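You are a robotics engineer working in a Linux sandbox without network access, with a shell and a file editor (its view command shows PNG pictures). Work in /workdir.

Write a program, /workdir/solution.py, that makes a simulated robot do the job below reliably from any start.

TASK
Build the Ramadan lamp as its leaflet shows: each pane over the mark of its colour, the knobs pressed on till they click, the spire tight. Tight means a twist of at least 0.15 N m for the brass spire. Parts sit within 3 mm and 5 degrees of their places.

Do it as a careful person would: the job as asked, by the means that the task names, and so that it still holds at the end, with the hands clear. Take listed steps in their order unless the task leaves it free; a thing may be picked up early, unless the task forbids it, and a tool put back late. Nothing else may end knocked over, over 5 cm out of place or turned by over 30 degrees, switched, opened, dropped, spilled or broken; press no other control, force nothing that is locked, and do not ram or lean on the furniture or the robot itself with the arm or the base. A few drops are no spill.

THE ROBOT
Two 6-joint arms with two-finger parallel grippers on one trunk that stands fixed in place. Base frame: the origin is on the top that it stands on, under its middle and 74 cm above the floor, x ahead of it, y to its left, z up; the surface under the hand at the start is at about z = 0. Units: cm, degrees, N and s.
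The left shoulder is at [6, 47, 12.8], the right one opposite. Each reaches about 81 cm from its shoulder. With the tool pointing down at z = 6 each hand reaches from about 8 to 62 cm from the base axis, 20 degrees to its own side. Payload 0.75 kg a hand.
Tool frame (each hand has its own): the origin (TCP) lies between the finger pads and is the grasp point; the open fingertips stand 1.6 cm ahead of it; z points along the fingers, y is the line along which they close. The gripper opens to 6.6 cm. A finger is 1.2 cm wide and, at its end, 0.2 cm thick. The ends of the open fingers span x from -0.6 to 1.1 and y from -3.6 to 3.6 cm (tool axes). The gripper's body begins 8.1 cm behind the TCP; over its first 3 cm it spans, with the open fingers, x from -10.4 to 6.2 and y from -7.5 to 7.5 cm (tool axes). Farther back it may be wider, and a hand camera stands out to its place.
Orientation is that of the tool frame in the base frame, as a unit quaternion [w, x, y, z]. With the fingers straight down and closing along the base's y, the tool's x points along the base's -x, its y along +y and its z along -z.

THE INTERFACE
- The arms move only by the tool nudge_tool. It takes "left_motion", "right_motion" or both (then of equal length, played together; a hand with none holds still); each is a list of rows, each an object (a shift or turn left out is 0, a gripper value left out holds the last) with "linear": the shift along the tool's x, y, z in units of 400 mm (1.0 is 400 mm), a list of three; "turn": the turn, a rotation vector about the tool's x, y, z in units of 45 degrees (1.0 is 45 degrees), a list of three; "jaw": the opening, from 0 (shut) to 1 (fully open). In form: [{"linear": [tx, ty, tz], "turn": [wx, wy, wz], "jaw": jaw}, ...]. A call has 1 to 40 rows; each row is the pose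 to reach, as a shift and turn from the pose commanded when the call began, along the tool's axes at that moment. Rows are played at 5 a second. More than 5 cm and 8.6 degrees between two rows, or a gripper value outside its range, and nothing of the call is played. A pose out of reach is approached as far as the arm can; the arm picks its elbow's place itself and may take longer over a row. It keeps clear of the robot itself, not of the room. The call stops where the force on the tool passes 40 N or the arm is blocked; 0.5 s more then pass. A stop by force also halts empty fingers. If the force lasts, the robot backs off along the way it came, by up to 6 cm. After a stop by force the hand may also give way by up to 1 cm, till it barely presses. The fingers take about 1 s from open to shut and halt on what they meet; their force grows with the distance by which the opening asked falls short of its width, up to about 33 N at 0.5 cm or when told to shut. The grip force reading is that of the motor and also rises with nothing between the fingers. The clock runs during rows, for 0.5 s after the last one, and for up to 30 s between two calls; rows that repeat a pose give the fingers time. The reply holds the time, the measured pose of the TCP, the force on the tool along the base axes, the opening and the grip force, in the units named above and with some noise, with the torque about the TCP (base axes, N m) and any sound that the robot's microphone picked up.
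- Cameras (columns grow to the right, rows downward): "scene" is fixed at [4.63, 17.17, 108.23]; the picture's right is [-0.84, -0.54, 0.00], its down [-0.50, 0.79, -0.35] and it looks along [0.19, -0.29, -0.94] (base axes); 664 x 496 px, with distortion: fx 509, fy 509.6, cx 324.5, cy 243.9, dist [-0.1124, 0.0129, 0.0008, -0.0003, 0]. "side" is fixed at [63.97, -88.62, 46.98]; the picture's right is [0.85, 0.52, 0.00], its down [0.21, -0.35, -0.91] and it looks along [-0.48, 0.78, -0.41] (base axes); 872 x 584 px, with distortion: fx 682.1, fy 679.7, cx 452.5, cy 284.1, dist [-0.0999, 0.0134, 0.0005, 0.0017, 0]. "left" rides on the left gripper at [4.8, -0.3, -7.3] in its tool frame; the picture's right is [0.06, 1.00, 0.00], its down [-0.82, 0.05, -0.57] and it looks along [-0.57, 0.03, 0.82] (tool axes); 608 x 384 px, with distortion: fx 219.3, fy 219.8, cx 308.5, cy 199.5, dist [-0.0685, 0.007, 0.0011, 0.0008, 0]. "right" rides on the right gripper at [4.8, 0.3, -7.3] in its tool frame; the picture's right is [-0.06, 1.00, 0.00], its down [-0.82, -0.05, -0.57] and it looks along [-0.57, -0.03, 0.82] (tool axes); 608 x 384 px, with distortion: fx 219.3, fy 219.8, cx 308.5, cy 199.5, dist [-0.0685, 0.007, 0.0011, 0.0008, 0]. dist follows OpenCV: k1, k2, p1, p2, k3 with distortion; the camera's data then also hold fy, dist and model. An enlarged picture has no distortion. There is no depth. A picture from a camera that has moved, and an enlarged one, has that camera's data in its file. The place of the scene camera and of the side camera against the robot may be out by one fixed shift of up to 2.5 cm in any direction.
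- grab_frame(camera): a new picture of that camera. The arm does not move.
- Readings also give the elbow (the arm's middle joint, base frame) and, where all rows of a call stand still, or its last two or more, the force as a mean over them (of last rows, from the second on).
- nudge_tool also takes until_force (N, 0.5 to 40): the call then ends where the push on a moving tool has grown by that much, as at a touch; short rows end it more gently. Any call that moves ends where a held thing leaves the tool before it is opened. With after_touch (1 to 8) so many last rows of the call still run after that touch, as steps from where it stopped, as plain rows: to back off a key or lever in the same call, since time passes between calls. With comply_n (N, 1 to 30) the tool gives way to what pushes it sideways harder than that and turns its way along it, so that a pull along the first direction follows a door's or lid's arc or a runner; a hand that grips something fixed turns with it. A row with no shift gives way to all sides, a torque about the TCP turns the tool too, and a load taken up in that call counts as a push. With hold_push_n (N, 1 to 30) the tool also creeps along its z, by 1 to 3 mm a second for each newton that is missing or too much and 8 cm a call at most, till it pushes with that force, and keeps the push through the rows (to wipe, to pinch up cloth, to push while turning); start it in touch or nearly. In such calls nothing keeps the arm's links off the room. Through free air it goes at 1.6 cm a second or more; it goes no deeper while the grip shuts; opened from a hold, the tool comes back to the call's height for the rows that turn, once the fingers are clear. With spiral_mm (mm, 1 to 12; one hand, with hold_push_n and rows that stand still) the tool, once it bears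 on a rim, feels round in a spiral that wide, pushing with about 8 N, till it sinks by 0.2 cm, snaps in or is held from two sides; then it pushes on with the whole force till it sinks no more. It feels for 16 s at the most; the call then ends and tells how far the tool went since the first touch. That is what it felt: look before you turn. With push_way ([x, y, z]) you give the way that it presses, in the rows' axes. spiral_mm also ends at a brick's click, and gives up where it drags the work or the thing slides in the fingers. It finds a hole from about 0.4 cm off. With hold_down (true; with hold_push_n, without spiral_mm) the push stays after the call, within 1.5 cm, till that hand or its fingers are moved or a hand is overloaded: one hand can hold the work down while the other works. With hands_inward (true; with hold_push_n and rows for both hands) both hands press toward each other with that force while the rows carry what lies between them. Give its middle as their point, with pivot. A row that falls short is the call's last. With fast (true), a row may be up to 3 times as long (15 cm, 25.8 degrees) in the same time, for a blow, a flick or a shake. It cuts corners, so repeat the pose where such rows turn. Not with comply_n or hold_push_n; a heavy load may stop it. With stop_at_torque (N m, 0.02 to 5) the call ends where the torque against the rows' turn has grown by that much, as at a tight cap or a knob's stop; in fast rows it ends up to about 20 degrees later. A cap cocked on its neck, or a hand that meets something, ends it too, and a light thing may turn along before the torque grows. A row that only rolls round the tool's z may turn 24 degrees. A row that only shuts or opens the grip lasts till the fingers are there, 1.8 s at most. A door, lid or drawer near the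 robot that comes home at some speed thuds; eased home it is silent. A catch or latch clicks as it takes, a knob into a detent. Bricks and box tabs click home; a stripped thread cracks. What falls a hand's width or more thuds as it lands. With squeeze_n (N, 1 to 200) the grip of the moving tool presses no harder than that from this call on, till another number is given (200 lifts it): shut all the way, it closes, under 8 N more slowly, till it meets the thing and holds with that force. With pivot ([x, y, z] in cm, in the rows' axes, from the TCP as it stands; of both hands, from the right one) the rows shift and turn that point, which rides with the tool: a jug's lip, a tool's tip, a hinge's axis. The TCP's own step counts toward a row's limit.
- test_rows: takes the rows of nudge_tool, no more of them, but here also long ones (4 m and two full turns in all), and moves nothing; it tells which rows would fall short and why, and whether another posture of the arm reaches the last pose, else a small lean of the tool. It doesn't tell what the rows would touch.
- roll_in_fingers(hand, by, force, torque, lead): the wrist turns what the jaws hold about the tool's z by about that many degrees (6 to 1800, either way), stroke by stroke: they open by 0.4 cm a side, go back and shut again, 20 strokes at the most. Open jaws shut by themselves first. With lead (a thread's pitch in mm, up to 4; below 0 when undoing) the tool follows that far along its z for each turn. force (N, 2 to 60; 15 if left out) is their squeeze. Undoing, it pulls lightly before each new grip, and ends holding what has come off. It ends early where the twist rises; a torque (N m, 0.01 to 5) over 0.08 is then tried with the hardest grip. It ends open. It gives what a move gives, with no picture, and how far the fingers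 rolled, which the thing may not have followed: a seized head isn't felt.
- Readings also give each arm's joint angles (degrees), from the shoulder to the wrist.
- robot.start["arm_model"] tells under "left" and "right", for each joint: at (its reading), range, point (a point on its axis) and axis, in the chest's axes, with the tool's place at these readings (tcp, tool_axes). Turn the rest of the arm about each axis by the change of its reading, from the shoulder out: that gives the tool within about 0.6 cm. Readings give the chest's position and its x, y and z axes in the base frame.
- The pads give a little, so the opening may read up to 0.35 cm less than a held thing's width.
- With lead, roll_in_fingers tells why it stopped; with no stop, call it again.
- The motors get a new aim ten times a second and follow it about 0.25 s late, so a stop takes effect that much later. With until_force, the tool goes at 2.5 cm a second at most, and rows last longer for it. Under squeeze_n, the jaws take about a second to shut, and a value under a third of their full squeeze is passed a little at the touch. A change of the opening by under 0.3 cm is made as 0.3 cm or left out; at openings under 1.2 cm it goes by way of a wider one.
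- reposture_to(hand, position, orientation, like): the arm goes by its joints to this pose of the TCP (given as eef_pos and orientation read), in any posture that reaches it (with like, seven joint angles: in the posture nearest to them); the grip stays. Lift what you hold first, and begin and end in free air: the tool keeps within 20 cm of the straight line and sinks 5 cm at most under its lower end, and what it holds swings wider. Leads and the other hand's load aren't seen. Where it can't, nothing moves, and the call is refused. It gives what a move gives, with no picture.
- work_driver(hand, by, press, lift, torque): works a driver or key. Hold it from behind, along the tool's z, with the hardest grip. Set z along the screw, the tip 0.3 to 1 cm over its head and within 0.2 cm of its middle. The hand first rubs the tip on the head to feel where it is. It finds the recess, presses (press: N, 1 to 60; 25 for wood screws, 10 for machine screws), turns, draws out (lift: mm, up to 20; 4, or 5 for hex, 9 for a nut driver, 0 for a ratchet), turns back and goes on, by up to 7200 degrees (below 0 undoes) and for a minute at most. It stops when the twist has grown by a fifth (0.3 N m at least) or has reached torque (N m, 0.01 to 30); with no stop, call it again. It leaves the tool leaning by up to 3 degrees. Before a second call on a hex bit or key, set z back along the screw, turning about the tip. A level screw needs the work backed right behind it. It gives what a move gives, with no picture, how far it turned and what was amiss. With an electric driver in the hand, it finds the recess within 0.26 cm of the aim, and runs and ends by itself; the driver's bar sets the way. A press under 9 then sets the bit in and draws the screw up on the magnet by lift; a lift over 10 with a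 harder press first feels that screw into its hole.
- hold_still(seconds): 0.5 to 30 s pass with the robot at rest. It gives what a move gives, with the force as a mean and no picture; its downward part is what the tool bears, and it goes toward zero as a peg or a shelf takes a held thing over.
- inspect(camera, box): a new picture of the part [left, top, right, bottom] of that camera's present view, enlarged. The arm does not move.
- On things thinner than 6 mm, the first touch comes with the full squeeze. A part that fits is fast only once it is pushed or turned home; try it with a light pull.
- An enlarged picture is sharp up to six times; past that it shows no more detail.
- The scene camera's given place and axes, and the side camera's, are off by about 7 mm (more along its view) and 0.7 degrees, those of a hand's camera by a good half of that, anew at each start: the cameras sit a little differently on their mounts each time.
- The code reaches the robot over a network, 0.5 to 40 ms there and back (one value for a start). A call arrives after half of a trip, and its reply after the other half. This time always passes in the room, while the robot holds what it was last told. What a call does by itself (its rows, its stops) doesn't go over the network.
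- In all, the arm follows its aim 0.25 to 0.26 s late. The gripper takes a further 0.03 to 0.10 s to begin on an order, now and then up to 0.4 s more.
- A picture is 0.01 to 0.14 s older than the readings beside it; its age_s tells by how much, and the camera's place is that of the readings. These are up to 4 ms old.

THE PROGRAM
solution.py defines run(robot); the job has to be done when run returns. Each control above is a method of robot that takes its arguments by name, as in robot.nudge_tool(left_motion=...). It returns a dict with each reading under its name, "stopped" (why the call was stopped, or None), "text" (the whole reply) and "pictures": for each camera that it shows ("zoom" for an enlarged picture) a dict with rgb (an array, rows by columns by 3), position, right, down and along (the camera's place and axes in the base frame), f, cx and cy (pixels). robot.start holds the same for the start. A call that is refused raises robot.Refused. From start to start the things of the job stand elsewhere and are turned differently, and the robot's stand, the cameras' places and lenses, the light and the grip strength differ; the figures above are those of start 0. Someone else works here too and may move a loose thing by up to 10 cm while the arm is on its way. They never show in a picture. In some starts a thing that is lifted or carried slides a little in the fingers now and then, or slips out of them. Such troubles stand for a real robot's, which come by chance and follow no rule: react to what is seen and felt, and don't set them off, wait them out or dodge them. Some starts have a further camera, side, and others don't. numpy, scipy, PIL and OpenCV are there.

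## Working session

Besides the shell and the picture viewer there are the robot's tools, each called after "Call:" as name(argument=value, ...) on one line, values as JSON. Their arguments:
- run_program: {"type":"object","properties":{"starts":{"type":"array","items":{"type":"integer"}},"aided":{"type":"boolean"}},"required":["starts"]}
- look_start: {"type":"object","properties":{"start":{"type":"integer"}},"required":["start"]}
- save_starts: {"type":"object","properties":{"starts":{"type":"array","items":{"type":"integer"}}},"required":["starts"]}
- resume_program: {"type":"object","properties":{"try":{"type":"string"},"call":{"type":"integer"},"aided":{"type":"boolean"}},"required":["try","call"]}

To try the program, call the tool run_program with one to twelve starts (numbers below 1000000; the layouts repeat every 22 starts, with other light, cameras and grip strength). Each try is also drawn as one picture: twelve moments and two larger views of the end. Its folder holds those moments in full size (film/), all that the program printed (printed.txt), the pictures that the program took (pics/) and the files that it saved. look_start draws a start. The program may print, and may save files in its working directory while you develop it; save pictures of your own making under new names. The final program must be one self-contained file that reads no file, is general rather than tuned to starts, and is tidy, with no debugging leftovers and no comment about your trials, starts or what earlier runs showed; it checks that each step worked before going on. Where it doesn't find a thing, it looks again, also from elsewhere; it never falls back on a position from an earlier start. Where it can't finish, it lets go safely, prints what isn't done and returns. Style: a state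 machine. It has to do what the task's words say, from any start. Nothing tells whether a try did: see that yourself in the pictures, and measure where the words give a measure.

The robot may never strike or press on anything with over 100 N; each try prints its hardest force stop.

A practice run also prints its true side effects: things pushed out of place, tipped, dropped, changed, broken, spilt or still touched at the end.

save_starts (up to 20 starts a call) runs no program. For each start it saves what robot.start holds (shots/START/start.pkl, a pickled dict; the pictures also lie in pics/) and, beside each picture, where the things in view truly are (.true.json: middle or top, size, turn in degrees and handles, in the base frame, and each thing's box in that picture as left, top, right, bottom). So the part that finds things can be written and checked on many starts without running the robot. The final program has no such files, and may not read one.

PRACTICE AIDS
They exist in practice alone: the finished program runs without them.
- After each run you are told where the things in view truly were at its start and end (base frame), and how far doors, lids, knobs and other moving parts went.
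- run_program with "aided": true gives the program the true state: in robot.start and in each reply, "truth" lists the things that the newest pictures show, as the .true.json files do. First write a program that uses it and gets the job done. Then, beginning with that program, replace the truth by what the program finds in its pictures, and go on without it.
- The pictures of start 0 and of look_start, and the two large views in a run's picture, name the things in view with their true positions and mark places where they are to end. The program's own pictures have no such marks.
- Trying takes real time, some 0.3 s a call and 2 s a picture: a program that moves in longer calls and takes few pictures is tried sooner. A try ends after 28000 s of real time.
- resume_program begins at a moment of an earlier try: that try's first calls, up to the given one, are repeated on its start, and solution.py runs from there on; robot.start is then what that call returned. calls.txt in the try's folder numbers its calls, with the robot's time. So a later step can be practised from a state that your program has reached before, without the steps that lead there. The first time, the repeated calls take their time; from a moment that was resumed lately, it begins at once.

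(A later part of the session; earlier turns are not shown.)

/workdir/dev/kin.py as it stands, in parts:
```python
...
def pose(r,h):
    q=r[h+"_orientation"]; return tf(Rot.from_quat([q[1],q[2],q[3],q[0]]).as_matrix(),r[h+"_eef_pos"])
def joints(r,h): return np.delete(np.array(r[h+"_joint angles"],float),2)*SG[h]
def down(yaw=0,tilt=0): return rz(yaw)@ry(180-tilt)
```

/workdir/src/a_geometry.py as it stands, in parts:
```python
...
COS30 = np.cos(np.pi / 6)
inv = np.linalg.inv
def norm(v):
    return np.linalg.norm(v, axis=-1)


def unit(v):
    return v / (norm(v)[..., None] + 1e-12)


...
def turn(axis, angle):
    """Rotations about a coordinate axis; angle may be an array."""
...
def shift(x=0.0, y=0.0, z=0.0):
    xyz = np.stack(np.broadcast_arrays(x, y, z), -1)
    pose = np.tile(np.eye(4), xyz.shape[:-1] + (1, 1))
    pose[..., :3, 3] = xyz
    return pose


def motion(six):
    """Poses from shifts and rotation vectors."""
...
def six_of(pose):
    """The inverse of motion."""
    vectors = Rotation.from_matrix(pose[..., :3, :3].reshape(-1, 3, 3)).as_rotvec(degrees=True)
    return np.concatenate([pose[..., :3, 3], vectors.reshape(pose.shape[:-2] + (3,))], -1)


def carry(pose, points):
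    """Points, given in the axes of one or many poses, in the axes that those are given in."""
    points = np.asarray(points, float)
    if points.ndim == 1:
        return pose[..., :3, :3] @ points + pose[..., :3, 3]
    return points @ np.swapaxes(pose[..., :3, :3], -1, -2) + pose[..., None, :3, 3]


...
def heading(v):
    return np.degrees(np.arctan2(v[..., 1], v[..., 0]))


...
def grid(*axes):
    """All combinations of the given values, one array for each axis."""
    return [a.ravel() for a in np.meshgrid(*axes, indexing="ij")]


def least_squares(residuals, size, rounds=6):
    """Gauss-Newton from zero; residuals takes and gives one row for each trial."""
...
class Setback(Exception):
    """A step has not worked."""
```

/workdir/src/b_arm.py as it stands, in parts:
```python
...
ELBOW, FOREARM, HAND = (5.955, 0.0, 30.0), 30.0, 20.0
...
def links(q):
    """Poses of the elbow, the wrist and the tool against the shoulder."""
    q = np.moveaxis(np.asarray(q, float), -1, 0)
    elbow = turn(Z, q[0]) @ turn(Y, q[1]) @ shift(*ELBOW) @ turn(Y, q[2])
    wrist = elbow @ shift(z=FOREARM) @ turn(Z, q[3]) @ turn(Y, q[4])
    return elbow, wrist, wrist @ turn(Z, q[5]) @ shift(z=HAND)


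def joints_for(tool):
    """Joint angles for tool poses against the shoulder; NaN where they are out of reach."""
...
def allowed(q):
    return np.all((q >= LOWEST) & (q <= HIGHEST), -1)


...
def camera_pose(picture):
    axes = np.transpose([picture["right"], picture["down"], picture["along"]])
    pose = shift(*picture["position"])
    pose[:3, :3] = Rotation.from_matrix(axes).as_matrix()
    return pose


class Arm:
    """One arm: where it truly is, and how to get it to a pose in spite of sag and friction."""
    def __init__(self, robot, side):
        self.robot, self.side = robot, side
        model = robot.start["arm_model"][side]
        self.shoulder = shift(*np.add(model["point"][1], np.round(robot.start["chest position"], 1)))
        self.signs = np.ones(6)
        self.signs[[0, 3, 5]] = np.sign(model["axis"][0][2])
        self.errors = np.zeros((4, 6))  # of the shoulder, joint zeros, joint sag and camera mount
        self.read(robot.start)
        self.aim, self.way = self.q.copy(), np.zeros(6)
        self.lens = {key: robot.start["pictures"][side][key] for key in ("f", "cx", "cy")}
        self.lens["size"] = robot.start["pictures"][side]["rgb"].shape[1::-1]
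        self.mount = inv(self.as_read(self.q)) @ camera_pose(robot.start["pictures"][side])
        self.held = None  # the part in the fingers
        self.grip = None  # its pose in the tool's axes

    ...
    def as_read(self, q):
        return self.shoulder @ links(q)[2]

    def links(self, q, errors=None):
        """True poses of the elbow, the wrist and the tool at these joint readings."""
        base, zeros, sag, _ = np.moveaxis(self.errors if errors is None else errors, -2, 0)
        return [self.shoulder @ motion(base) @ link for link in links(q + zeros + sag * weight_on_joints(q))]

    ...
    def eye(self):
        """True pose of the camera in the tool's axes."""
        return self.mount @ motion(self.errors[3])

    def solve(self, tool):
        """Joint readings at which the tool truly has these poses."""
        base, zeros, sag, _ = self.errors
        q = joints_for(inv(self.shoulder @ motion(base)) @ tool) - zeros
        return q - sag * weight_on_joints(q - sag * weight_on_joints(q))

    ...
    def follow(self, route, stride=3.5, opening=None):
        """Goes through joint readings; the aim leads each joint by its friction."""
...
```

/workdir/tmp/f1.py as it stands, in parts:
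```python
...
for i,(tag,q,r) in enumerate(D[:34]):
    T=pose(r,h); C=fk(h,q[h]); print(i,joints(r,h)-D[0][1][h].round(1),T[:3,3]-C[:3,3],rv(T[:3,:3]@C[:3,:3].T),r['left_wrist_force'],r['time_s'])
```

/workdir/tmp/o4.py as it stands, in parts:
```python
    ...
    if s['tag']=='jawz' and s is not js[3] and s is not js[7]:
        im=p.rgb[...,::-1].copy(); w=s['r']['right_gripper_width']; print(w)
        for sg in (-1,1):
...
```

View /workdir/tmp/a.png

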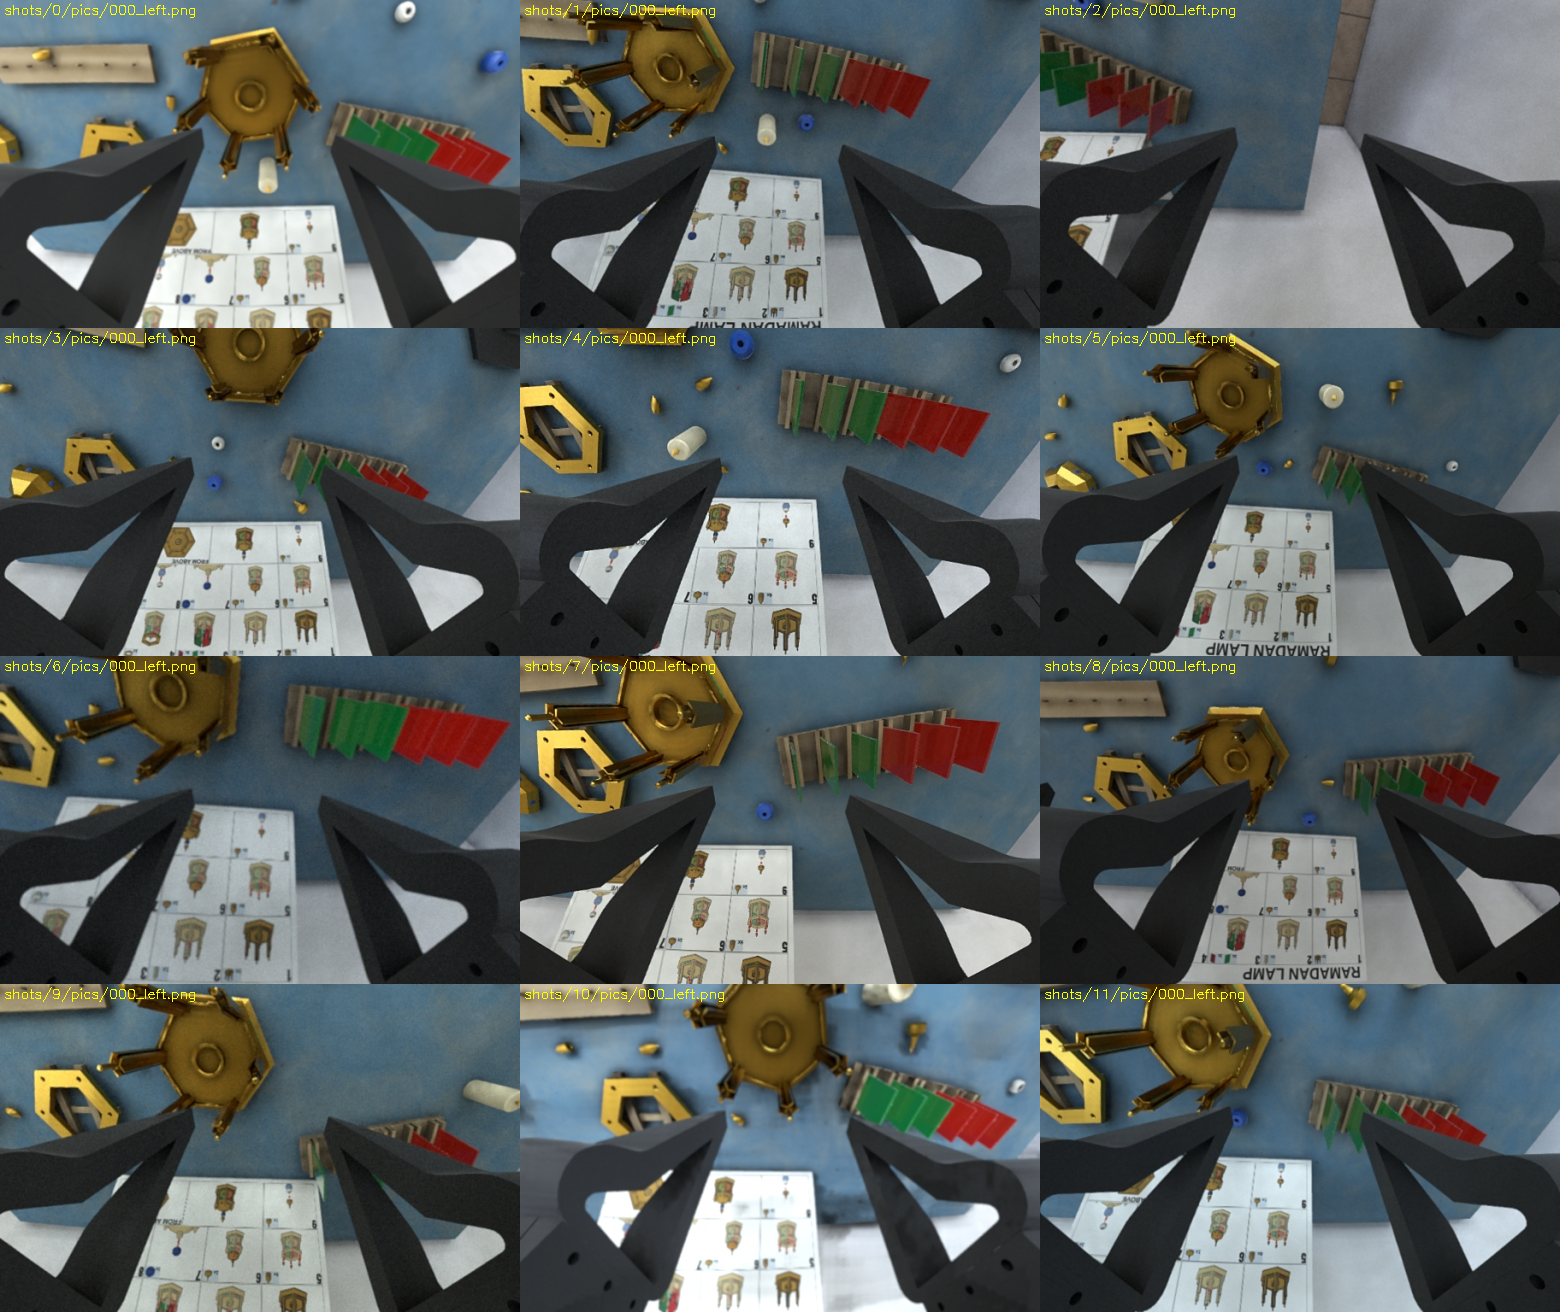

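```bash
cd /workdir; cat > src/c_shapes.py <<'E'
from b_arm import *

# ------------------------------------------------------------------------------------------ shapes


class Shape:
    """A body made of flat faces."""

    def __init__(self, *lofts):
        """Each loft is a stack of rings of corners, bottom first and counterclockwise."""
        corners, faces = [], []
        for rings in lofts:
            rings = np.asarray(rings, float)
            index = len(corners) + np.arange(rings[..., 0].size).reshape(rings.shape[:2])
            ahead = np.roll(index, -1, 1)
            faces += list(np.stack([index[:-1], ahead[:-1], ahead[1:], index[1:]], -1).reshape(-1, 4))
            if not np.allclose(rings[0], rings[-1]):
                faces += [index[0, ::-1], index[-1]]
            corners += list(rings.reshape(-1, 3))
        self.corners = np.array(corners)
        self.middle = (self.corners.min(0) + self.corners.max(0)) / 2
        self.radius = norm(self.corners - self.middle).max()
        self.normals = unit(np.array([np.cross(self.corners[f], self.corners[np.roll(f, -1)]).sum(0) for f in faces]))
        sides = {}
        for number, face in enumerate(faces):
            for pair in zip(face, np.roll(face, -1)):
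                sides.setdefault(tuple(sorted(pair)), []).append(number)
        self.edges = np.array(list(sides))
        self.beside = self.normals[[(s[0], s[-1]) for s in sides.values()]]  # of the faces at each edge
        self.creased = np.sum(self.beside[:, 0] * self.beside[:, 1], -1) < 0.9
        self.triangles = np.array([(f[0], a, b) for f in faces for a, b in zip(f[1:], f[2:])])
        self.skins = {}

    def skin(self, spacing):
        """Points all over the surface."""
        if spacing not in self.skins:
            points = []
            for a, b, c in self.corners[self.triangles]:
                u, v = grid(*[np.linspace(0, 1, int(2 * max(norm(side), norm(c - a)) / spacing) + 2) if long else
                              np.linspace(0, 1, int(2 * norm(side) / spacing) + 2)
                              for side, long in ((b - a, True), (c - b, False))])
                points.append(a + np.outer(u, b - a) + np.outer(u * v, c - b))
            points = np.vstack([self.corners] + points)
            self.skins[spacing] = points[np.unique(np.round(points / spacing), axis=0, return_index=True)[1]]
        return self.skins[spacing]

    def hides(self, pose, points):
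        """Which points lie behind the shape; pose and points are in a camera's axes."""
        middle, hidden = carry(pose, self.middle), np.zeros(len(points), bool)
        near = (norm(np.cross(unit(points), middle)) < self.radius) & (norm(points) > norm(middle) - self.radius)
        if near.any():
            triangles = carry(pose, self.corners)[self.triangles]
            triangles = triangles[np.linalg.det(triangles) < -1e-6]
            weights = inv(triangles.transpose(0, 2, 1)).astype(np.float32) @ points[near].T.astype(np.float32)
            hidden[near] = np.any((weights.min(1) >= 0) & (weights.sum(1) > 1 + 0.04 / norm(points[near])), 0)
        return hidden


def lathe(profile, sides=24, pose=np.eye(4)):
    angles = np.arange(sides) * 2 * np.pi / sides
    return carry(pose, [np.stack([r * np.cos(angles), r * np.sin(angles), np.full(sides, z)], 1) for r, z in profile])


def hexagon(profile):
    """A six-sided loft from distances to the flats; a corner lies on the x axis."""
    return lathe([(flat / COS30, z) for flat, z in profile], 6)


def slabs(*levels):
    """A four-sided loft from (x0, x1, y0, y1, z)."""
    return np.array([[(x0, y0, z), (x1, y0, z), (x1, y1, z), (x0, y1, z)] for x0, x1, y0, y1, z in levels], float)


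def box(x0, x1, y0, y1, z0, z1):
    return slabs((x0, x1, y0, y1, z0), (x0, x1, y0, y1, z1))


DECK, POST_TOP, PIN_TOP, PIN_CIRCLE, PANE_PLANE = 3.6, 12.7, 14.6, 6.466, 5.6


def frame_shape():
    lofts = [hexagon([(7.4, 0), (7.4, 0.6), (4.465, 2.2)]), hexagon([(6.7, 2.6), (6.7, DECK)]),
             lathe([(2, DECK), (2, 4.86), (1.55, 4.86), (1.55, DECK), (2, DECK)])]
    for corner in turn(Z, np.arange(0, 360, 60)):
        lofts.append(lathe([(0.25, POST_TOP), (0.25, PIN_TOP - 0.115), (0.135, PIN_TOP)], 12, corner @ shift(PIN_CIRCLE)))
        lofts.append(carry(corner @ turn(Z, 30), box(5.8, 6.05, -2.3, 2.3, DECK, 4.2)))
        for wall, rim in (((5.8, 6.1), (5.95, 6.1)), ((5.1, 5.4), (5.1, 5.25))):
            for side in (1, -1):
                rings = [[(inner, -2.3, z), (inner, -inner / 3 ** 0.5, z), (outer, -outer / 3 ** 0.5, z), (outer, -2.3, z)]
                         for (inner, outer), z in ((wall, DECK), (wall, POST_TOP - 0.42), (rim, POST_TOP))]
                lofts.append(carry(corner @ turn(Z, 30 * side), np.multiply(rings, (1, side, 1))[:, ::side]))
    return Shape(*lofts)


FRAME = frame_shape()
FINGER = Shape(slabs((-2.6, 3.2, -0.2, 3.0, -7.6), (-0.65, 1.15, 0, 0.9, 0), (-0.35, 0.95, 0, 0.25, 1.65)))
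PALM = Shape(box(-1.6, 2.4, -7.5, 7.5, -11.1, -8.1), box(-3, 3, -3, 3, -20, -9), box(-10.4, -3, -2.2, 2.2, -13.5, -8.1),
             box(3, 6.2, -1.5, 1.5, -11, -7.6))


def fingers(width):
    """The two fingers as (shape, pose in the tool's axes)."""
    return [(FINGER, shift(y=width / 2)), (OTHER_FINGER, shift(y=-width / 2))]


OTHER_FINGER = Shape((FINGER.corners * (1, -1, 1)).reshape(-1, 4, 3)[:, ::-1])
E
cat > src/d_vision.py <<'E'
from c_shapes import *

# ------------------------------------------------------------------------------------------ vision


def ramp(value, low, high):
    return np.clip((value - low) / (high - low), 0, 1)


def tint(rgb, colour):
    """How much each pixel looks like one of the lamp's colours, from 0 to 1."""
    r, g, b = np.moveaxis(np.log(rgb + 6), -1, 0)
    if colour == "brass":
        return ramp(r - b, 0.3, 0.7) * ramp(r - g, 0.75, 0.55) * ramp(r - g, -0.15, 0)
    raise KeyError(colour)


def sample(image, pixels):
    flat = pixels.reshape(-1, pixels.shape[-2], 2).astype(np.float32)
    values = cv2.remap(image, flat, None, cv2.INTER_LINEAR, borderMode=cv2.BORDER_REPLICATE)
    return values.reshape(pixels.shape[:-1] + image.shape[2:])


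class View:
    """An undistorted picture of a hand camera."""

    def __init__(self, arm, picture):
        self.arm, self.rgb = arm, picture["rgb"]
        self.focal, self.centre = picture["f"], np.array([picture["cx"], picture["cy"]])
        self.size = np.array(self.rgb.shape[1::-1])
        self.q = joints_for(inv(arm.shoulder) @ camera_pose(picture) @ inv(arm.mount))
        self.width = arm.width
        self.place()

    def place(self):
        """Puts the camera, and the fingers in front of it, where the calibration has them."""
        tool = self.arm.links(self.q)[2]
        self.pose = tool @ self.arm.eye
        self.blockers = [(shape, tool @ pose) for shape, pose in fingers(self.width)]

    def pixels(self, points):
        local = carry(inv(self.pose), points)
        return local[..., :2] / np.maximum(local[..., 2:], 0.1) * self.focal + self.centre

    def inside(self, pixels, border=3):
        return np.all((pixels >= border) & (pixels < self.size - 1 - border), -1)

    def scale(self, point):
        """Pixels to the cm at a point."""
        return self.focal / max(carry(inv(self.pose), point)[2], 1)

    def hidden(self, points, bodies):
        local, hidden = carry(inv(self.pose), points), np.zeros(len(points), bool)
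        for shape, pose in bodies:
            hidden[~hidden] = shape.hides(inv(self.pose) @ pose, local[~hidden])
        return hidden

    def smooth(self, sigma=0.8):
        return cv2.GaussianBlur(self.rgb.astype(np.float32), (0, 0), sigma)

    def edges(self, shape, pose, others, spacing, outline_only=False):
        """Points on the visible edges (in the shape's axes) and the edges' normals in the picture."""
        ends = shape.corners[shape.edges]
        facing = np.einsum("eki,ei->ek", shape.beside, carry(inv(pose), self.pose[:3, 3]) - ends[:, 0]) > 0
        chosen = facing[:, 0] != facing[:, 1]
        if not outline_only:
            chosen |= shape.creased & facing.all(1)
        ends, outward = ends[chosen], shape.beside[chosen].sum(1)
        lengths = np.minimum(norm(np.diff(self.pixels(carry(pose, ends)), axis=1)[:, 0]), 2000)
        total = np.cumsum(lengths)
        marks = np.arange(spacing / 2, total[-1], spacing)
        edge = np.searchsorted(total, marks)
        along = ends[edge, 1] - ends[edge, 0]
        points = ends[edge, 1] - along * ((total[edge] - marks) / lengths[edge])[:, None]
        world = carry(pose, points)
        pixels = self.pixels(world)
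        normals = unit(self.pixels(carry(pose, points + 0.001 * along)) - pixels)[:, ::-1] * (1, -1)
        normals *= np.sign(np.sum(normals * (self.pixels(carry(pose, points + 0.01 * outward[edge])) - pixels), 1))[:, None]
        keep = self.inside(pixels)
        keep[keep] = ~self.hidden(world[keep], self.blockers + list(others) + [(shape, pose)])
        if outline_only:
            beyond = np.c_[(pixels + 2 * normals - self.centre) / self.focal, np.ones(len(pixels))] * 500
            keep[keep] = ~shape.hides(inv(self.pose) @ pose, beyond[keep])
        return points[keep], normals[keep]

    def nearest_edges(self, pixels, normals, reach):
        """How far along each normal the likeliest change of colour lies, and whether there is one."""
        pitch = max(0.5, reach / 12)
        offsets, image = np.arange(-14, 15) * pitch, self.smooth(max(0.8, 0.7 * pitch))
        line = pixels[:, None] + normals[:, None] * offsets[:, None]
        across = (normals[:, ::-1] * (1, -1))[:, None] * 1.5 * max(pitch, 1)
        profile = sum(sample(image, line + side * across) for side in (-1, 0, 1)) / 3
        slope = norm(profile[:, 2:] - profile[:, :-2]) / (2 * pitch)
        peaks = (slope[:, 1:-1] >= slope[:, 2:]) & (slope[:, 1:-1] > slope[:, :-2])
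        merit = np.sqrt(slope[:, 1:-1]) * peaks * np.exp(-0.5 * (offsets[2:-2] / (0.6 * reach)) ** 2)
        best = merit.argmax(1)
        left, top, right = (slope[np.arange(len(best)), best + k] for k in range(3))
        finer = np.clip(0.5 * (left - right) / np.minimum(left - 2 * top + right, -1e-6), -0.5, 0.5)
        return offsets[best + 2] + pitch * finer, ramp(top * max(pitch, 1), 1.0, 5.0) * peaks.any(1)


def match_outline(shape, colour, pose, views, spread, axes, others=(), blurs=(0.8, 0.4, 0.2, 0.1)):
    """Searches at random for the pose at which the outline best parts the colour from the rest.

    spread holds the doubts in shift and turn along the given axes. Gives the pose and the mean contrast.
    """
    chance, tints = np.random.default_rng(0), [tint(view.smooth(), colour) for view in views]
    for blur in np.repeat(blurs, 2):
        steps = chance.normal(size=(300, 6)) * spread * blur / blurs[0] * np.linspace(0, 1, 300)[:, None]
        moves = axes @ motion(steps) @ inv(axes)
        score, count = np.zeros(len(steps)), 0
        for view, image in zip(views, tints):
            scale = view.scale(carry(pose, shape.middle))
            points, normals = view.edges(shape, pose, others, max(2.0, shape.radius * scale / 20), True)
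            if len(points):
                reach = max(1.0, blur * scale)
                image = cv2.blur(image, (2 * int(reach) + 1,) * 2)
                pixels = view.pixels(carry(moves @ pose, points))
                contrast = sample(image, pixels - normals * reach) - sample(image, pixels + normals * reach)
                score += np.sum(contrast * view.inside(pixels, 0), 1)
                count += len(points)
        pose, axes = moves[score.argmax()] @ pose, moves[score.argmax()] @ axes
    return pose, score.max() / (count + 5)


def match_edges(shape, pose, views, spread, axes, others=(), reaches=(0.3, 0.2, 0.12, 0.08, 0.06)):
    """Draws the shape's edges onto those in the pictures; gives the pose and the share that agrees."""
    start, x, agreeing = pose, np.zeros(6), 0.0
    for reach in reaches:
        trials = axes @ motion(x + np.vstack([np.zeros(6), 1e-3 * np.eye(6)])) @ inv(axes) @ start
        found = []
        for view in views:
            scale = view.scale(carry(trials[0], shape.middle))
            points, normals = view.edges(shape, trials[0], others, max(2.0, shape.radius * scale / 30))
            if len(points):
                pixels = view.pixels(carry(trials, points))
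                offsets, strength = view.nearest_edges(pixels[0], normals, max(2.0, reach * scale))
                slopes = np.sum((pixels[1:] - pixels[0]) * normals, -1).T / 1e-3
                found.append(np.c_[slopes / scale, offsets / scale, strength, np.full(len(points), max(0.015, 0.6 / scale))])
        if not found:
            break
        slopes, (offsets, strength, noise) = np.vstack(found)[:, :6], np.vstack(found)[:, 6:].T
        step = np.zeros(6)
        for tolerance in (0.6, 0.3, 0.2, 0.15):
            misfit = (offsets - slopes @ step) / np.maximum(tolerance * reach, noise)
            weights = strength / (1 + misfit ** 2) ** 2 / noise ** 2 / max(1, len(offsets) / 60)
            step = np.linalg.solve(slopes.T * weights @ slopes + np.diag(1 / np.square(spread)),
                                   slopes.T * weights @ offsets - x / np.square(spread))
        x = x + step
        agreeing = np.sum(strength * (abs(offsets - slopes @ step) < 2 * noise)) / (len(offsets) + 5)
    return axes @ motion(x) @ inv(axes) @ start, agreeing


def photograph(arm, point=None, radius=0.0):
    """A picture by the arm's camera: all of its view, or enlarged round a point."""
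    size = np.array(arm.lens["size"], float)
    middle, half = size / 2, size / 2
    if point is not None:
        local = carry(inv(arm.tool @ arm.eye), point)
        half = half * np.clip(arm.lens["f"] * radius / local[2] / half[1], 1 / 6, 1)
        middle = np.clip(local[:2] / local[2] * arm.lens["f"] + (arm.lens["cx"], arm.lens["cy"]), half, size - half)
    reply = arm.robot.inspect(camera=arm.side, box=[*(middle - half).tolist(), *(middle + half).tolist()])
    return View(arm, reply["pictures"]["zoom"])
E
cat > src/e_room.py <<'E'
from d_vision import *

# ------------------------------------------------------------------------------- keeping clear

CELL, CORNER, CELLS = 0.2, np.array([-16.0, -76.0]), (440, 760)  # the map's rows run along x
MARGINS = (0.0, 0.2, 0.4, 0.8, 1.4, 2.2)
PALM_POINTS = PALM.skin(1.8)
FOREARM_POINTS = Shape(box(-2.5, 2.5, -2.5, 2.5, 8, FOREARM + 2)).skin(4.0)


def disc(radius):
    return cv2.getStructuringElement(cv2.MORPH_ELLIPSE, (2 * round(radius / CELL) + 1,) * 2)


def cells(points):
    index = np.clip(np.round((np.nan_to_num(points[..., :2]) - CORNER) / CELL).astype(int), 0, np.subtract(CELLS, 1))
    return index[..., 0], index[..., 1]


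def map_points():
    """x and y of every cell of the map."""
    return np.moveaxis(np.indices(CELLS, np.float32), 0, -1) * CELL + CORNER.astype(np.float32)


def finger_points(width):
    return np.vstack([carry(pose, shape.skin(0.6)) for shape, pose in fingers(width)])


class Obstacles:
    """A height map of all that stands on the table."""

    def __init__(self, heights, bodies=()):
        heights = heights.copy()
        for shape, pose in bodies:
            points = carry(pose, shape.skin(0.14))
            np.maximum.at(heights, cells(points), points[:, 2].astype(np.float32))
        heights[heights <= 0] = -9
        self.layers = np.stack([cv2.dilate(heights, disc(margin)) for margin in MARGINS[1:]], -1)

    def gap(self, points):
        """The least distance from each set of points to an obstacle, up to the widest margin."""
        above = np.maximum(points[..., 2:].astype(np.float32) - self.layers[cells(points)], 0)
        return np.minimum(np.hypot(above.min(-2), MARGINS[:-1]).min(-1), MARGINS[-1])


def outline_of(arm, q, width):
    """Points of the fingers, and of the palm and the forearm, at these joint readings."""
    elbow, _, tool = arm.links(q)
    return carry(tool, finger_points(width)), np.concatenate([carry(tool, PALM_POINTS), carry(elbow, FOREARM_POINTS)], -2)


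def coarse_points(arm, q):
    """Few points that lie within 3 cm of every part of the hand and the forearm."""
    elbow, _, tool = arm.links(q)
    hand = [(0, 0, z) for z in range(0, -21, -4)] + [(0, y, z) for y in (-5, 5) for z in (-4, -9)] + [(-8, 0, -10), (4, 0, -9)]
    return np.concatenate([carry(tool, hand), carry(elbow, [(0, 0, z) for z in range(0, 30, 5)])], -2)


def is_clear(arm, q, obstacles, other, width, finger_gap, body_gap, load=None):
    """Whether the arm keeps off the obstacles, itself and the other arm at each of these joint readings."""
    q = np.atleast_2d(q)
    clear = allowed(q)
    for batch in np.array_split(np.flatnonzero(clear), clear.sum() // 200 + 1):
        tips, body = outline_of(arm, q[batch], width)
        elbow, _, tool = arm.links(q[batch])
        palm = carry(inv(elbow) @ tool, PALM_POINTS)
        good = ~np.any((norm(palm[..., :2]) < 4.2) & (palm[..., 2] < FOREARM - 5), -1)
        good &= (obstacles.gap(tips) >= finger_gap) & (tips[..., 2].min(-1) >= min(finger_gap, 0.1))
        good &= (obstacles.gap(body) >= body_gap) & (body[..., 2].min(-1) >= 1.2)
        if load is not None:
            points = carry(tool, load)
            good &= (obstacles.gap(points) >= finger_gap) & (points[..., 2].min(-1) >= finger_gap)
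        if other is not None:
            apart = norm(coarse_points(arm, q[batch])[:, :, None] - coarse_points(other, other.q))
            good &= apart.min((1, 2), initial=99) > 9
        clear[batch] = good
    return clear


def find_route(start, goal, clear):
    """Corners of a way in joint space on which clear holds, by two trees that grow toward each other."""
    def free(a, b):
        return clear(np.linspace(a, b, int(abs(b - a).max() / 2) + 3)[1:-1]).all()

    chance, trees = np.random.default_rng(1), [[[start]], [[goal]]]
    for attempt in range(400):
        grown, waiting = trees[attempt % 2], trees[1 - attempt % 2]
        branch = grown[0]
        if attempt:
            target = start + (goal - start) * chance.random() + chance.normal((0, -12, -8, 0, 0, 0), (20, 18, 18, 20, 20, 30))
            branch = min(grown, key=lambda b: norm(b[-1] - target))
            if not (clear(target)[0] and free(branch[-1], target)):
                continue
            branch = branch + [target]
            grown.append(branch)
        partner = min(waiting, key=lambda b: norm(b[-1] - branch[-1]))
        if free(branch[-1], partner[-1]):
            return (branch + partner[::-1])[::1 if attempt % 2 == 0 else -1][1:]
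    raise Setback("no free way for the arm")
E
python3 - <<'E'
import sys,time; sys.path.insert(0,'/workdir/src')
t=time.time()
from e_room import *
print(time.time()-t,len(PALM_POINTS),len(FOREARM_POINTS),len(finger_points(3)),len(FRAME.triangles))
t=time.time(); print(len(FRAME.skin(.14)),time.time()-t)
t=time.time(); O=Obstacles(np.zeros(CELLS,np.float32),[(FRAME,shift(30))]); print(time.time()-t)
for S in (FRAME,FINGER,OTHER_FINGER,PALM): print(np.linalg.det(S.corners[S.triangles]).sum()/6)
E
```

```text
0.32305049896240234 254 58 713 1204
78739 1.6972074508666992
0.01760268211364746
541.2807665065566
66.54591666666664
66.54591666666664
784.4640000000003
```

```bash
cd /workdir; head -5 runs/007_start0/calls.txt | cut -c1-200; ls runs/007_start0/pics | head -8; cat > src/f_bench.py <<'E'
from e_room import *

# --------------------------------------------------------------------------------------- the bench

UPRIGHT = np.eye(4)
ON_TABLE = np.array([1, 1, 0.1, 0.4, 0.4, 6])  # typical doubts about a thing that rests on the table


@dataclass(eq=False)
class Kind:
    name: str
    shape: Shape
    colour: str


@dataclass(eq=False)
class Thing:
    kind: Kind
    pose: np.ndarray

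    @property
    def middle(self):
        return carry(self.pose, self.kind.shape.middle)

    @property
    def body(self):
        return self.kind.shape, self.pose


def unseen_ground():
    """Heights to keep above while the table has not been looked at."""
    x, y = np.moveaxis(map_points(), -1, 0)
    return np.maximum(16 + 2.5 * np.maximum(x - 54, 0), robot_ground())


def robot_ground():
    """Heights of the camera mast and of the arms' feet."""
    x, y = np.moveaxis(map_points(), -1, 0)
    foot = np.hypot(x - 6, abs(y) - 47)
    return np.select([np.hypot(np.maximum(x, 0), y) < 6, foot < 7, foot < 10.5], [99, 15, 2.5], 0).astype(np.float32)


class Bench:
    """What is known of the table, and the arms' safe ways over it."""

    def __init__(self, robot):
        self.left, self.right = self.arms = [Arm(robot, "left"), Arm(robot, "right")]
        self.ground = unseen_ground()
        self.things = []

    def other(self, arm):
        return self.right if arm is self.left else self.left

    def bodies(self, *without):
        return [thing.body for thing in self.things if thing not in without]

    def obstacles(self, *without):
        return Obstacles(self.ground, self.bodies(*without, *[arm.held for arm in self.arms]))

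    def roomy(self, arm, obstacles=None, alone=False):
        """A test for joint readings at which the arm and its load may travel."""
        obstacles = obstacles or self.obstacles()
        load = carry(arm.grip, arm.held.kind.shape.skin(1.0)) if arm.held else None
        return lambda q: is_clear(arm, q, obstacles, None if alone else self.other(arm), arm.width, 1.3, 1.3, load)

    def go(self, arm, q):
        arm.follow(find_route(arm.q, q, self.roomy(arm)))

    def park(self, arm):
        side = np.sign(arm.shoulder[1, 3])
        self.go(arm, arm.solve(shift(26, 42 * side, 29) @ turn(Y, 180)))

    def viewpoints(self, arm, point, distances, slants, pitch=24):
        """Joint readings and camera poses that show a point in the part of the picture above the fingers."""
        distance, slant, azimuth, roll = grid(distances, slants, np.arange(0, 360, 30), np.arange(0, 360, 30))
        cameras = (shift(*point) @ turn(Z, azimuth) @ turn(Y, slant) @ shift(z=distance) @ turn(X, 180)
                   @ turn(Z, roll) @ turn(X, -pitch))[(slant > 0) | (azimuth == 0)]
        q = arm.solve(cameras @ inv(arm.eye))
        return q[allowed(q)], cameras[allowed(q)]

    def sweep(self):
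        """Wide pictures of the whole table."""
        views = []
        for arm in self.arms:
            self.park(self.other(arm))
            side = np.sign(arm.shoulder[1, 3])
            for column, y in enumerate((48, 28, 6)):
                for x in (14, 28, 42)[::1 if column % 2 else -1]:
                    target = np.array([x, y * side, 0])
                    q, cameras = self.viewpoints(arm, target, [34, 38], [0, 10, 20, 30], 28)
                    cost = norm(cameras[:, :2, 3] - target[:2]) + 15 * abs(cameras[:, 0, 0]) + 0.03 * norm(q - arm.q)
                    q = q[np.argsort(cost)[:60]]
                    for choice in q[self.roomy(arm)(q)][:1]:
                        self.go(arm, choice)
                        views.append(photograph(arm))
        return views


def seen_from_above(view, image, height):
    """A picture of a view laid onto the map at a height."""
    lens = np.array([[view.focal, 0, view.centre[0]], [0, view.focal, view.centre[1]], [0, 0, 1]])
    plane = np.array([[0, CELL, CORNER[0]], [CELL, 0, CORNER[1]], [0, 0, height], [0, 0, 1]])
    return cv2.warpPerspective(image, lens @ inv(view.pose)[:3] @ plane, CELLS[::-1], flags=cv2.INTER_LINEAR | cv2.WARP_INVERSE_MAP)


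def spot_frame(views):
    """The frame is the only brass thing that fills a disc as wide as its deck."""
    guesses = []
    for view in views:
        brass = seen_from_above(view, tint(view.smooth(), "brass"), DECK - 1)
        filled = cv2.filter2D(brass, -1, disc(6.6) / disc(6.6).sum())
        cell = np.unravel_index(filled.argmax(), CELLS)
        guesses.append((filled[cell], CORNER + CELL * np.array(cell), view))
    found = []
    for _, place, view in sorted(guesses, key=lambda guess: -guess[0])[:4]:
        for yaw in (0, 20, 40):
            found.append(measure_frame(view, shift(*place) @ turn(Z, yaw), 1.0, 8))
    pose, agreeing = max(found, key=lambda result: result[1])
    if agreeing < 0.25:
        raise Setback("the frame is not to be seen")
    return shift(*pose[:2, 3]) @ turn(Z, heading(pose[:3, 0]))


def measure_frame(view, pose, doubt, yaw_doubt):
    spread = np.array([doubt, doubt, doubt, 2 * doubt, 2 * doubt, yaw_doubt])
    pose, _ = match_outline(FRAME, "brass", pose, [view], spread, pose @ shift(z=5), blurs=(1.2, 0.6, 0.3, 0.15)[int(doubt < 1):])
    return match_edges(FRAME, pose, [view], spread, pose @ shift(z=5))


def fit_errors(sightings, frame):
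    """Sets the arms' errors so that all sightings (view, frame's pose in the camera's axes) agree.

    Gives the frame's pose and each sighting's misfit in cm.
    """
    marks = hexagon([(7, 0), (5.6, PIN_TOP)]).reshape(-1, 3)
    arms = list(dict.fromkeys(view.arm for view, _ in sightings))
    doubts = np.array([[0.2] * 3 + [0.3] * 3, [2.0] * 6, [1.5] * 6, [0.4] * 3 + [0.6] * 3])

    def misfits(x):
        pose = frame @ motion(np.c_[x[:, :2], np.zeros((len(x), 3)), x[:, 2]])
        rows = []
        for view, seen in sightings:
            errors = x[:, 3:].reshape(len(x), -1, 4, 6)[:, arms.index(view.arm)] * doubts
            camera = view.arm.links(view.q, errors)[2] @ view.arm.mount @ motion(errors[:, 3])
            expected, wanted = carry(inv(camera) @ pose, marks), carry(seen, marks)
            rows.append((expected[..., :2] / expected[..., 2:] - wanted[:, :2] / wanted[:, 2:]) * wanted[:, 2:])
        return np.stack(rows, 1).reshape(len(x), len(sightings), -1)

    x = least_squares(lambda x: np.c_[misfits(x).reshape(len(x), -1) / 0.03, x[:, 3:]], 3 + 24 * len(arms), 4)
    for arm, errors in zip(arms, x[3:].reshape(-1, 4, 6) * doubts):
        arm.errors = errors
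    return frame @ shift(x[0], x[1]) @ turn(Z, x[2]), np.sqrt(np.mean(misfits(x[None])[0] ** 2, 1))


def calibrate(bench, frame):
    """Finds each arm's errors from pictures of the frame, taken in very different postures."""
    sightings = []
    for arm in bench.arms[::-1]:
        bench.park(bench.other(arm))
        q, _ = bench.viewpoints(arm, carry(frame, (0, 0, 6)), [28, 35], [0, 15, 30, 45], 22)
        q = q[bench.roomy(arm)(q)]
        chosen = [q[norm(q - q.mean(0)).argmin()]]
        while len(chosen) < 9:
            chosen.append(q[norm((q[:, None] - chosen) * (2, 1.5, 1.2, 1, 1, 0.4)).min(1).argmax()])
        for number in range(len(chosen)):
            bench.go(arm, chosen.pop(norm(np.array(chosen) - arm.q).argmin()))
            view = photograph(arm, carry(frame, (0, 0, 6)), 12 if number < 2 else 10)
            pose, agreeing = measure_frame(view, frame, *((1.5, 4) if number < 3 else (0.5, 1.5)))
            if agreeing > 0.25:
                sightings.append((view, inv(view.pose) @ pose))
                frame, misfits = fit_errors(sightings, frame)
    return frame, misfits
E
cat > dev/harness.py <<'E'
import os; os.environ["OPENBLAS_NUM_THREADS"]="1"
import sys,pickle,time,copy,glob; sys.path.insert(0,'/workdir/src')
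import numpy as np
np.set_printoptions(precision=2,suppress=True,linewidth=200)
class Proxy:
    """counts calls, logs truth; not pickled"""
    def __init__(s,robot): s._r=robot; s.start=robot.start; s.Refused=robot.Refused; s.n=0; s.truth=[]; s.t=0
    def __getattr__(s,name):
        if name.startswith('__'): raise AttributeError(name)
        f=getattr(s._r,name)
        def call(**k):
            s.n+=1; r=f(**k); s.t=r.get('time_s',s.t)
            if 'truth' in r: s.truth=r['truth']
            return r
        return call
    def __reduce__(s): return (type(None),())
def log(*a):
    with open('log.txt','a') as f: print(*a,file=f)
def dump(name,obj): pickle.dump(obj,open(name+'.pkl','wb'))
def load(p): return pickle.load(open(p,'rb'))
E
cat > solution.py <<'E'
import sys; sys.path.insert(0,'/workdir/dev')
from harness import *
import f_bench
from f_bench import *
def run(robot):
    robot=Proxy(robot); b=Bench(robot); S=[]
    m0=f_bench.measure_frame
    def m(v,p,*a):
        r=m0(v,p,*a); log(robot.n,six_of(inv(p)@r[0]),round(r[1],2)); S.append((v,inv(v.pose)@r[0])); return r
    f_bench.measure_frame=m
    views=b.sweep(); dump('sweep',(b,views,robot.truth))
    F=spot_frame(views); log(six_of(F)); S.clear()
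    F,mis=calibrate(b,F); log(six_of(F),mis*10,b.left.errors,b.right.errors,time.process_time())
    dump('cal',(b,views,F,S,robot.n))
E
```

```text
1 1.0 s nudge_tool
2 3.5 s nudge_tool
3 5.0 s nudge_tool
4 5.0 s grab_frame
5 5.0 s inspect
000_left.json
000_left.png
000_right.json
000_right.png
000_scene.json
000_scene.png
000_side.json
000_side.png
```

Call:
run_program(starts=[0])

```text
start 0: the program crashed; ended at 2 s after 1 calls; force stops 0; side effects: none; picture: runs/013_start0/film.png
truly, at the start (base frame, cm): six-sided frame middle [29.8, 0.2, 7.3], turned -79.0 degrees; battery candle middle [42.9, 3.2, 4.3], turned 54.0 degrees; red pane middle [37.0, 36.1, 5.7], turned -6.0 degrees; green pane middle [35.6, 23.6, 5.7], turned -6.0 degrees; red pane middle [36.6, 32.0, 5.7], turned -6.0 degrees; green pane middle [35.2, 19.4, 5.7], turned -6.0 degrees; red pane middle [36.1, 27.8, 5.7], turned -6.0 degrees; green pane middle [34.7, 15.3, 5.7], turned -6.0 degrees; six-sided collar middle [42.2, -23.7, 1.7], turned -95.0 degrees; brass dome middle [38.5, -50.7, 5.9], turned 92.0 degrees; large blue bead middle [23.2, 35.8, 1.1], turned -105.0 degrees; small white bead middle [18.8, 19.7, 0.8], turned 31.0 degrees; corner knob middle [11.9, -35.8, 0.6], turned 147.0 degrees; corner knob middle [17.6, 4.9, 0.6], turned -168.0 degrees; corner knob middle [10.7, -19.2, 0.6], turned -5.0 degrees; corner knob middle [32.1, -12.6, 0.6], turned -102.0 degrees
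truly, at the end (base frame, cm): six-sided frame middle [29.8, 0.2, 7.3], turned -79.0 degrees; battery candle middle [42.9, 3.2, 4.3], turned 54.0 degrees; red pane middle [37.0, 36.1, 5.7], turned -6.0 degrees; green pane middle [35.6, 23.6, 5.7], turned -6.0 degrees; red pane middle [36.6, 32.0, 5.7], turned -6.0 degrees; green pane middle [35.2, 19.4, 5.7], turned -6.0 degrees; red pane middle [36.1, 27.8, 5.7], turned -6.0 degrees; green pane middle [34.7, 15.3, 5.7], turned -6.0 degrees; six-sided collar middle [42.2, -23.7, 1.7], turned -95.0 degrees; brass dome middle [38.5, -50.7, 5.9], turned 92.0 degrees; large blue bead middle [23.2, 35.8, 1.1], turned -105.0 degrees; small white bead middle [18.8, 19.7, 0.8], turned 31.0 degrees; corner knob middle [11.9, -35.8, 0.6], turned 147.0 degrees; corner knob middle [17.6, 4.9, 0.6], turned -168.0 degrees; corner knob middle [10.7, -19.2, 0.6], turned -5.0 degrees; corner knob middle [32.1, -12.6, 0.6], turned -102.0 degrees
Traceback (most recent call last):
  File "solution.py", line 11, in run
    views=b.sweep(); dump('sweep',(b,views,robot.truth))
  File "/workdir/src/f_bench.py", line 94, in sweep
    self.go(arm, choice)
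    ~~~~~~~^^^^^^^^^^^^^
  File "/workdir/src/f_bench.py", line 67, in go
    arm.follow(find_route(arm.q, q, self.roomy(arm)))
               ~~~~~~~~~~^^^^^^^^^^^^^^^^^^^^^^^^^^^
  File "/workdir/src/e_room.py", line 99, in find_route
    raise Setback("no free way for the arm")
a_geometry.Setback: no free way for the arm
```

```bash
cd /workdir; cat runs/013_start0/log.txt
```

```text
cat: runs/013_start0/log.txt: No such file or directory
```

```bash
cd /workdir; cat > dev/fake.py <<'E'
from harness import *
from b_arm import *
class Fake:
    """kinematic stand-in for planning tests"""
    Refused=RuntimeError
    def __init__(s,n):
        s.start=load(f'/workdir/shots/{n}/start.pkl'); s.A={h:Arm(s,h) for h in('left','right')}
        s.T={h:a.as_read(a.q) for h,a in s.A.items()}; s.w={h:6.6 for h in s.A}; s.t=0; s.n=0
    def __reduce__(s): return (type(None),())
    def reply(s):
        r=dict(stopped=None,text='',time_s=s.t)
        for h,a in s.A.items():
            q=joints_for(inv(a.shoulder)@s.T[h])
            r.update({h+'_eef_pos':s.T[h][:3,3],h+'_orientation':np.roll(Rotation.from_matrix(s.T[h][:3,:3]).as_quat(),1),h+'_joint angles':np.insert(q*a.signs,2,0),h+'_gripper_width':s.w[h],h+'_wrist_force':np.zeros(3)})
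        return r
    def nudge_tool(s,**k):
        s.n+=1
        for h in s.A:
            rows=k.get(h+'_motion')
            if rows:
                P=[s.T[h]]+[s.T[h]@motion(np.r_[np.multiply(r['linear'],40),np.multiply(r['turn'],45)]) for r in rows]
                d=six_of(inv(np.array(P[:-1]))@np.array(P[1:])); assert len(rows)<=40 and norm(d[:,:3]).max()<5 and norm(d[:,3:]).max()<8.6,d
                s.T[h]=P[-1]; s.t+=.5+.2*len(rows)
                if 'jaw' in rows[0]: s.w[h]=rows[0]['jaw']*6.6
        return s.reply()
    def inspect(s,camera,box):
        s.n+=1; a=s.A[camera]; C=s.T[camera]@a.mount; z=608/(box[2]-box[0])
        return dict(pictures=dict(zoom=dict(rgb=np.zeros((384,608,3),np.uint8),f=219.3*z,cx=(308.5-box[0])*z,cy=(199.5-box[1])*z,position=C[:3,3],right=C[:3,0],down=C[:3,1],along=C[:3,2])))
E
cat > tmp/t1.py <<'E'
import sys; sys.path.insert(0,'/workdir/dev')
from fake import *
import f_bench
from f_bench import *
for n in range(12):
    r=Fake(n); b=Bench(r); t=time.time()
    try: V=b.sweep(); print(n,len(V),r.t,time.time()-t)
    except Setback as e:
        print(n,e,[(a.tool[:3,3],b.roomy(a)(a.q),b.roomy(a,alone=True)(a.q)) for a in b.arms])
E
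python3 tmp/t1.py
```

```text
0 no free way for the arm [(array([28.77,  1.98, 23.  ]), array([False]), array([False])), (array([ 25.7 , -42.08,  28.99]), array([ True]), array([ True]))]
1 no free way for the arm [(array([32.67, 13.26, 27.26]), array([False]), array([False])), (array([ 25.71, -42.11,  28.99]), array([ True]), array([ True]))]
2 no free way for the arm [(array([39.72, 46.94, 30.61]), array([ True]), array([ True])), (array([ 27.81, -21.89,  31.12]), array([False]), array([False]))]
3 no free way for the arm [(array([27.66,  8.23, 27.31]), array([False]), array([False])), (array([ 25.98, -41.93,  28.6 ]), array([ True]), array([ True]))]
4 18 67.60000000000001 0.7253437042236328
5 no free way for the arm [(array([28.87, 20.49, 29.58]), array([False]), array([False])), (array([34.53, -7.47, 23.  ]), array([False]), array([False]))]
6 no free way for the arm [(array([34.38,  7.62, 23.  ]), array([False]), array([False])), (array([ 28.53, -20.89,  30.68]), array([False]), array([False]))]
7 18 69.8 0.8601672649383545
8 no free way for the arm [(array([27.4 ,  9.04, 28.55]), array([False]), array([False])), (array([ 25.71, -42.11,  28.99]), array([ True]), array([ True]))]
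9 no free way for the arm [(array([34.44,  7.31, 22.96]), array([False]), array([False])), (array([ 25.71, -42.11,  28.99]), array([ True]), array([ True]))]
10 18 66.8 0.7111401557922363
11 no free way for the arm [(array([30.82, 17.24, 23.1 ]), array([ True]), array([ True])), (array([27.51, -8.59, 27.07]), array([False]), array([False]))]
```

```bash
cd /workdir; sed -i 's/(palm\[..., 2\] < FOREARM - 5)/(palm[..., 2] < FOREARM - 7.5)/' src/e_room.py; python3 tmp/t1.py
```

```text
0 18 58.199999999999996 0.6354095935821533
1 18 58.0 0.6273572444915771
2 18 55.800000000000004 0.5961580276489258
3 18 57.8 0.6134331226348877
4 18 58.2 0.6070878505706787
5 18 58.2 0.6082146167755127
6 18 57.8 0.6293089389801025
7 18 57.800000000000004 0.6404995918273926
8 18 58.0 0.6263365745544434
9 18 58.0 0.6381757259368896
10 18 58.0 0.6331284046173096
11 18 58.2 0.6274991035461426
```

Call:
run_program(starts=[0], aided=true)

```text
start 0: the program ran to its end; ended at 153 s after 77 calls; force stops 0; side effects: none; picture: runs/014_start0/film.png
truly, at the start (base frame, cm): six-sided frame middle [29.8, 0.2, 7.3], turned -79.0 degrees; battery candle middle [42.9, 3.2, 4.3], turned 54.0 degrees; red pane middle [37.0, 36.1, 5.7], turned -6.0 degrees; green pane middle [35.6, 23.6, 5.7], turned -6.0 degrees; red pane middle [36.6, 32.0, 5.7], turned -6.0 degrees; green pane middle [35.2, 19.4, 5.7], turned -6.0 degrees; red pane middle [36.1, 27.8, 5.7], turned -6.0 degrees; green pane middle [34.7, 15.3, 5.7], turned -6.0 degrees; six-sided collar middle [42.2, -23.7, 1.7], turned -95.0 degrees; brass dome middle [38.5, -50.7, 5.9], turned 92.0 degrees; large blue bead middle [23.2, 35.8, 1.1], turned -105.0 degrees; small white bead middle [18.8, 19.7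, 0.8], turned 31.0 degrees; corner knob middle [11.9, -35.8, 0.6], turned 147.0 degrees; corner knob middle [17.6, 4.9, 0.6], turned -168.0 degrees; corner knob middle [10.7, -19.2, 0.6], turned -5.0 degrees; corner knob middle [32.1, -12.6, 0.6], turned -102.0 degrees
truly, at the end (base frame, cm): six-sided frame middle [29.8, 0.2, 7.3], turned -79.0 degrees; battery candle middle [42.9, 3.2, 4.3], turned 54.0 degrees; red pane middle [37.0, 36.1, 5.7], turned -6.0 degrees; green pane middle [35.6, 23.6, 5.7], turned -6.0 degrees; red pane middle [36.6, 32.0, 5.7], turned -6.0 degrees; green pane middle [35.2, 19.4, 5.7], turned -6.0 degrees; red pane middle [36.1, 27.8, 5.7], turned -6.0 degrees; green pane middle [34.7, 15.3, 5.7], turned -6.0 degrees; six-sided collar middle [42.2, -23.7, 1.7], turned -95.0 degrees; brass dome middle [38.5, -50.7, 5.9], turned 92.0 degrees; large blue bead middle [23.2, 35.8, 1.1], turned -105.0 degrees; small white bead middle [18.8, 19.7, 0.8], turned 31.0 degrees; corner knob middle [11.9, -35.8, 0.6], turned 147.0 degrees; corner knob middle [17.6, 4.9, 0.6], turned -168.0 degrees; corner knob middle [10.7, -19.2, 0.6], turned -5.0 degrees; corner knob middle [32.1, -12.6, 0.6], turned -102.0 degrees
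```

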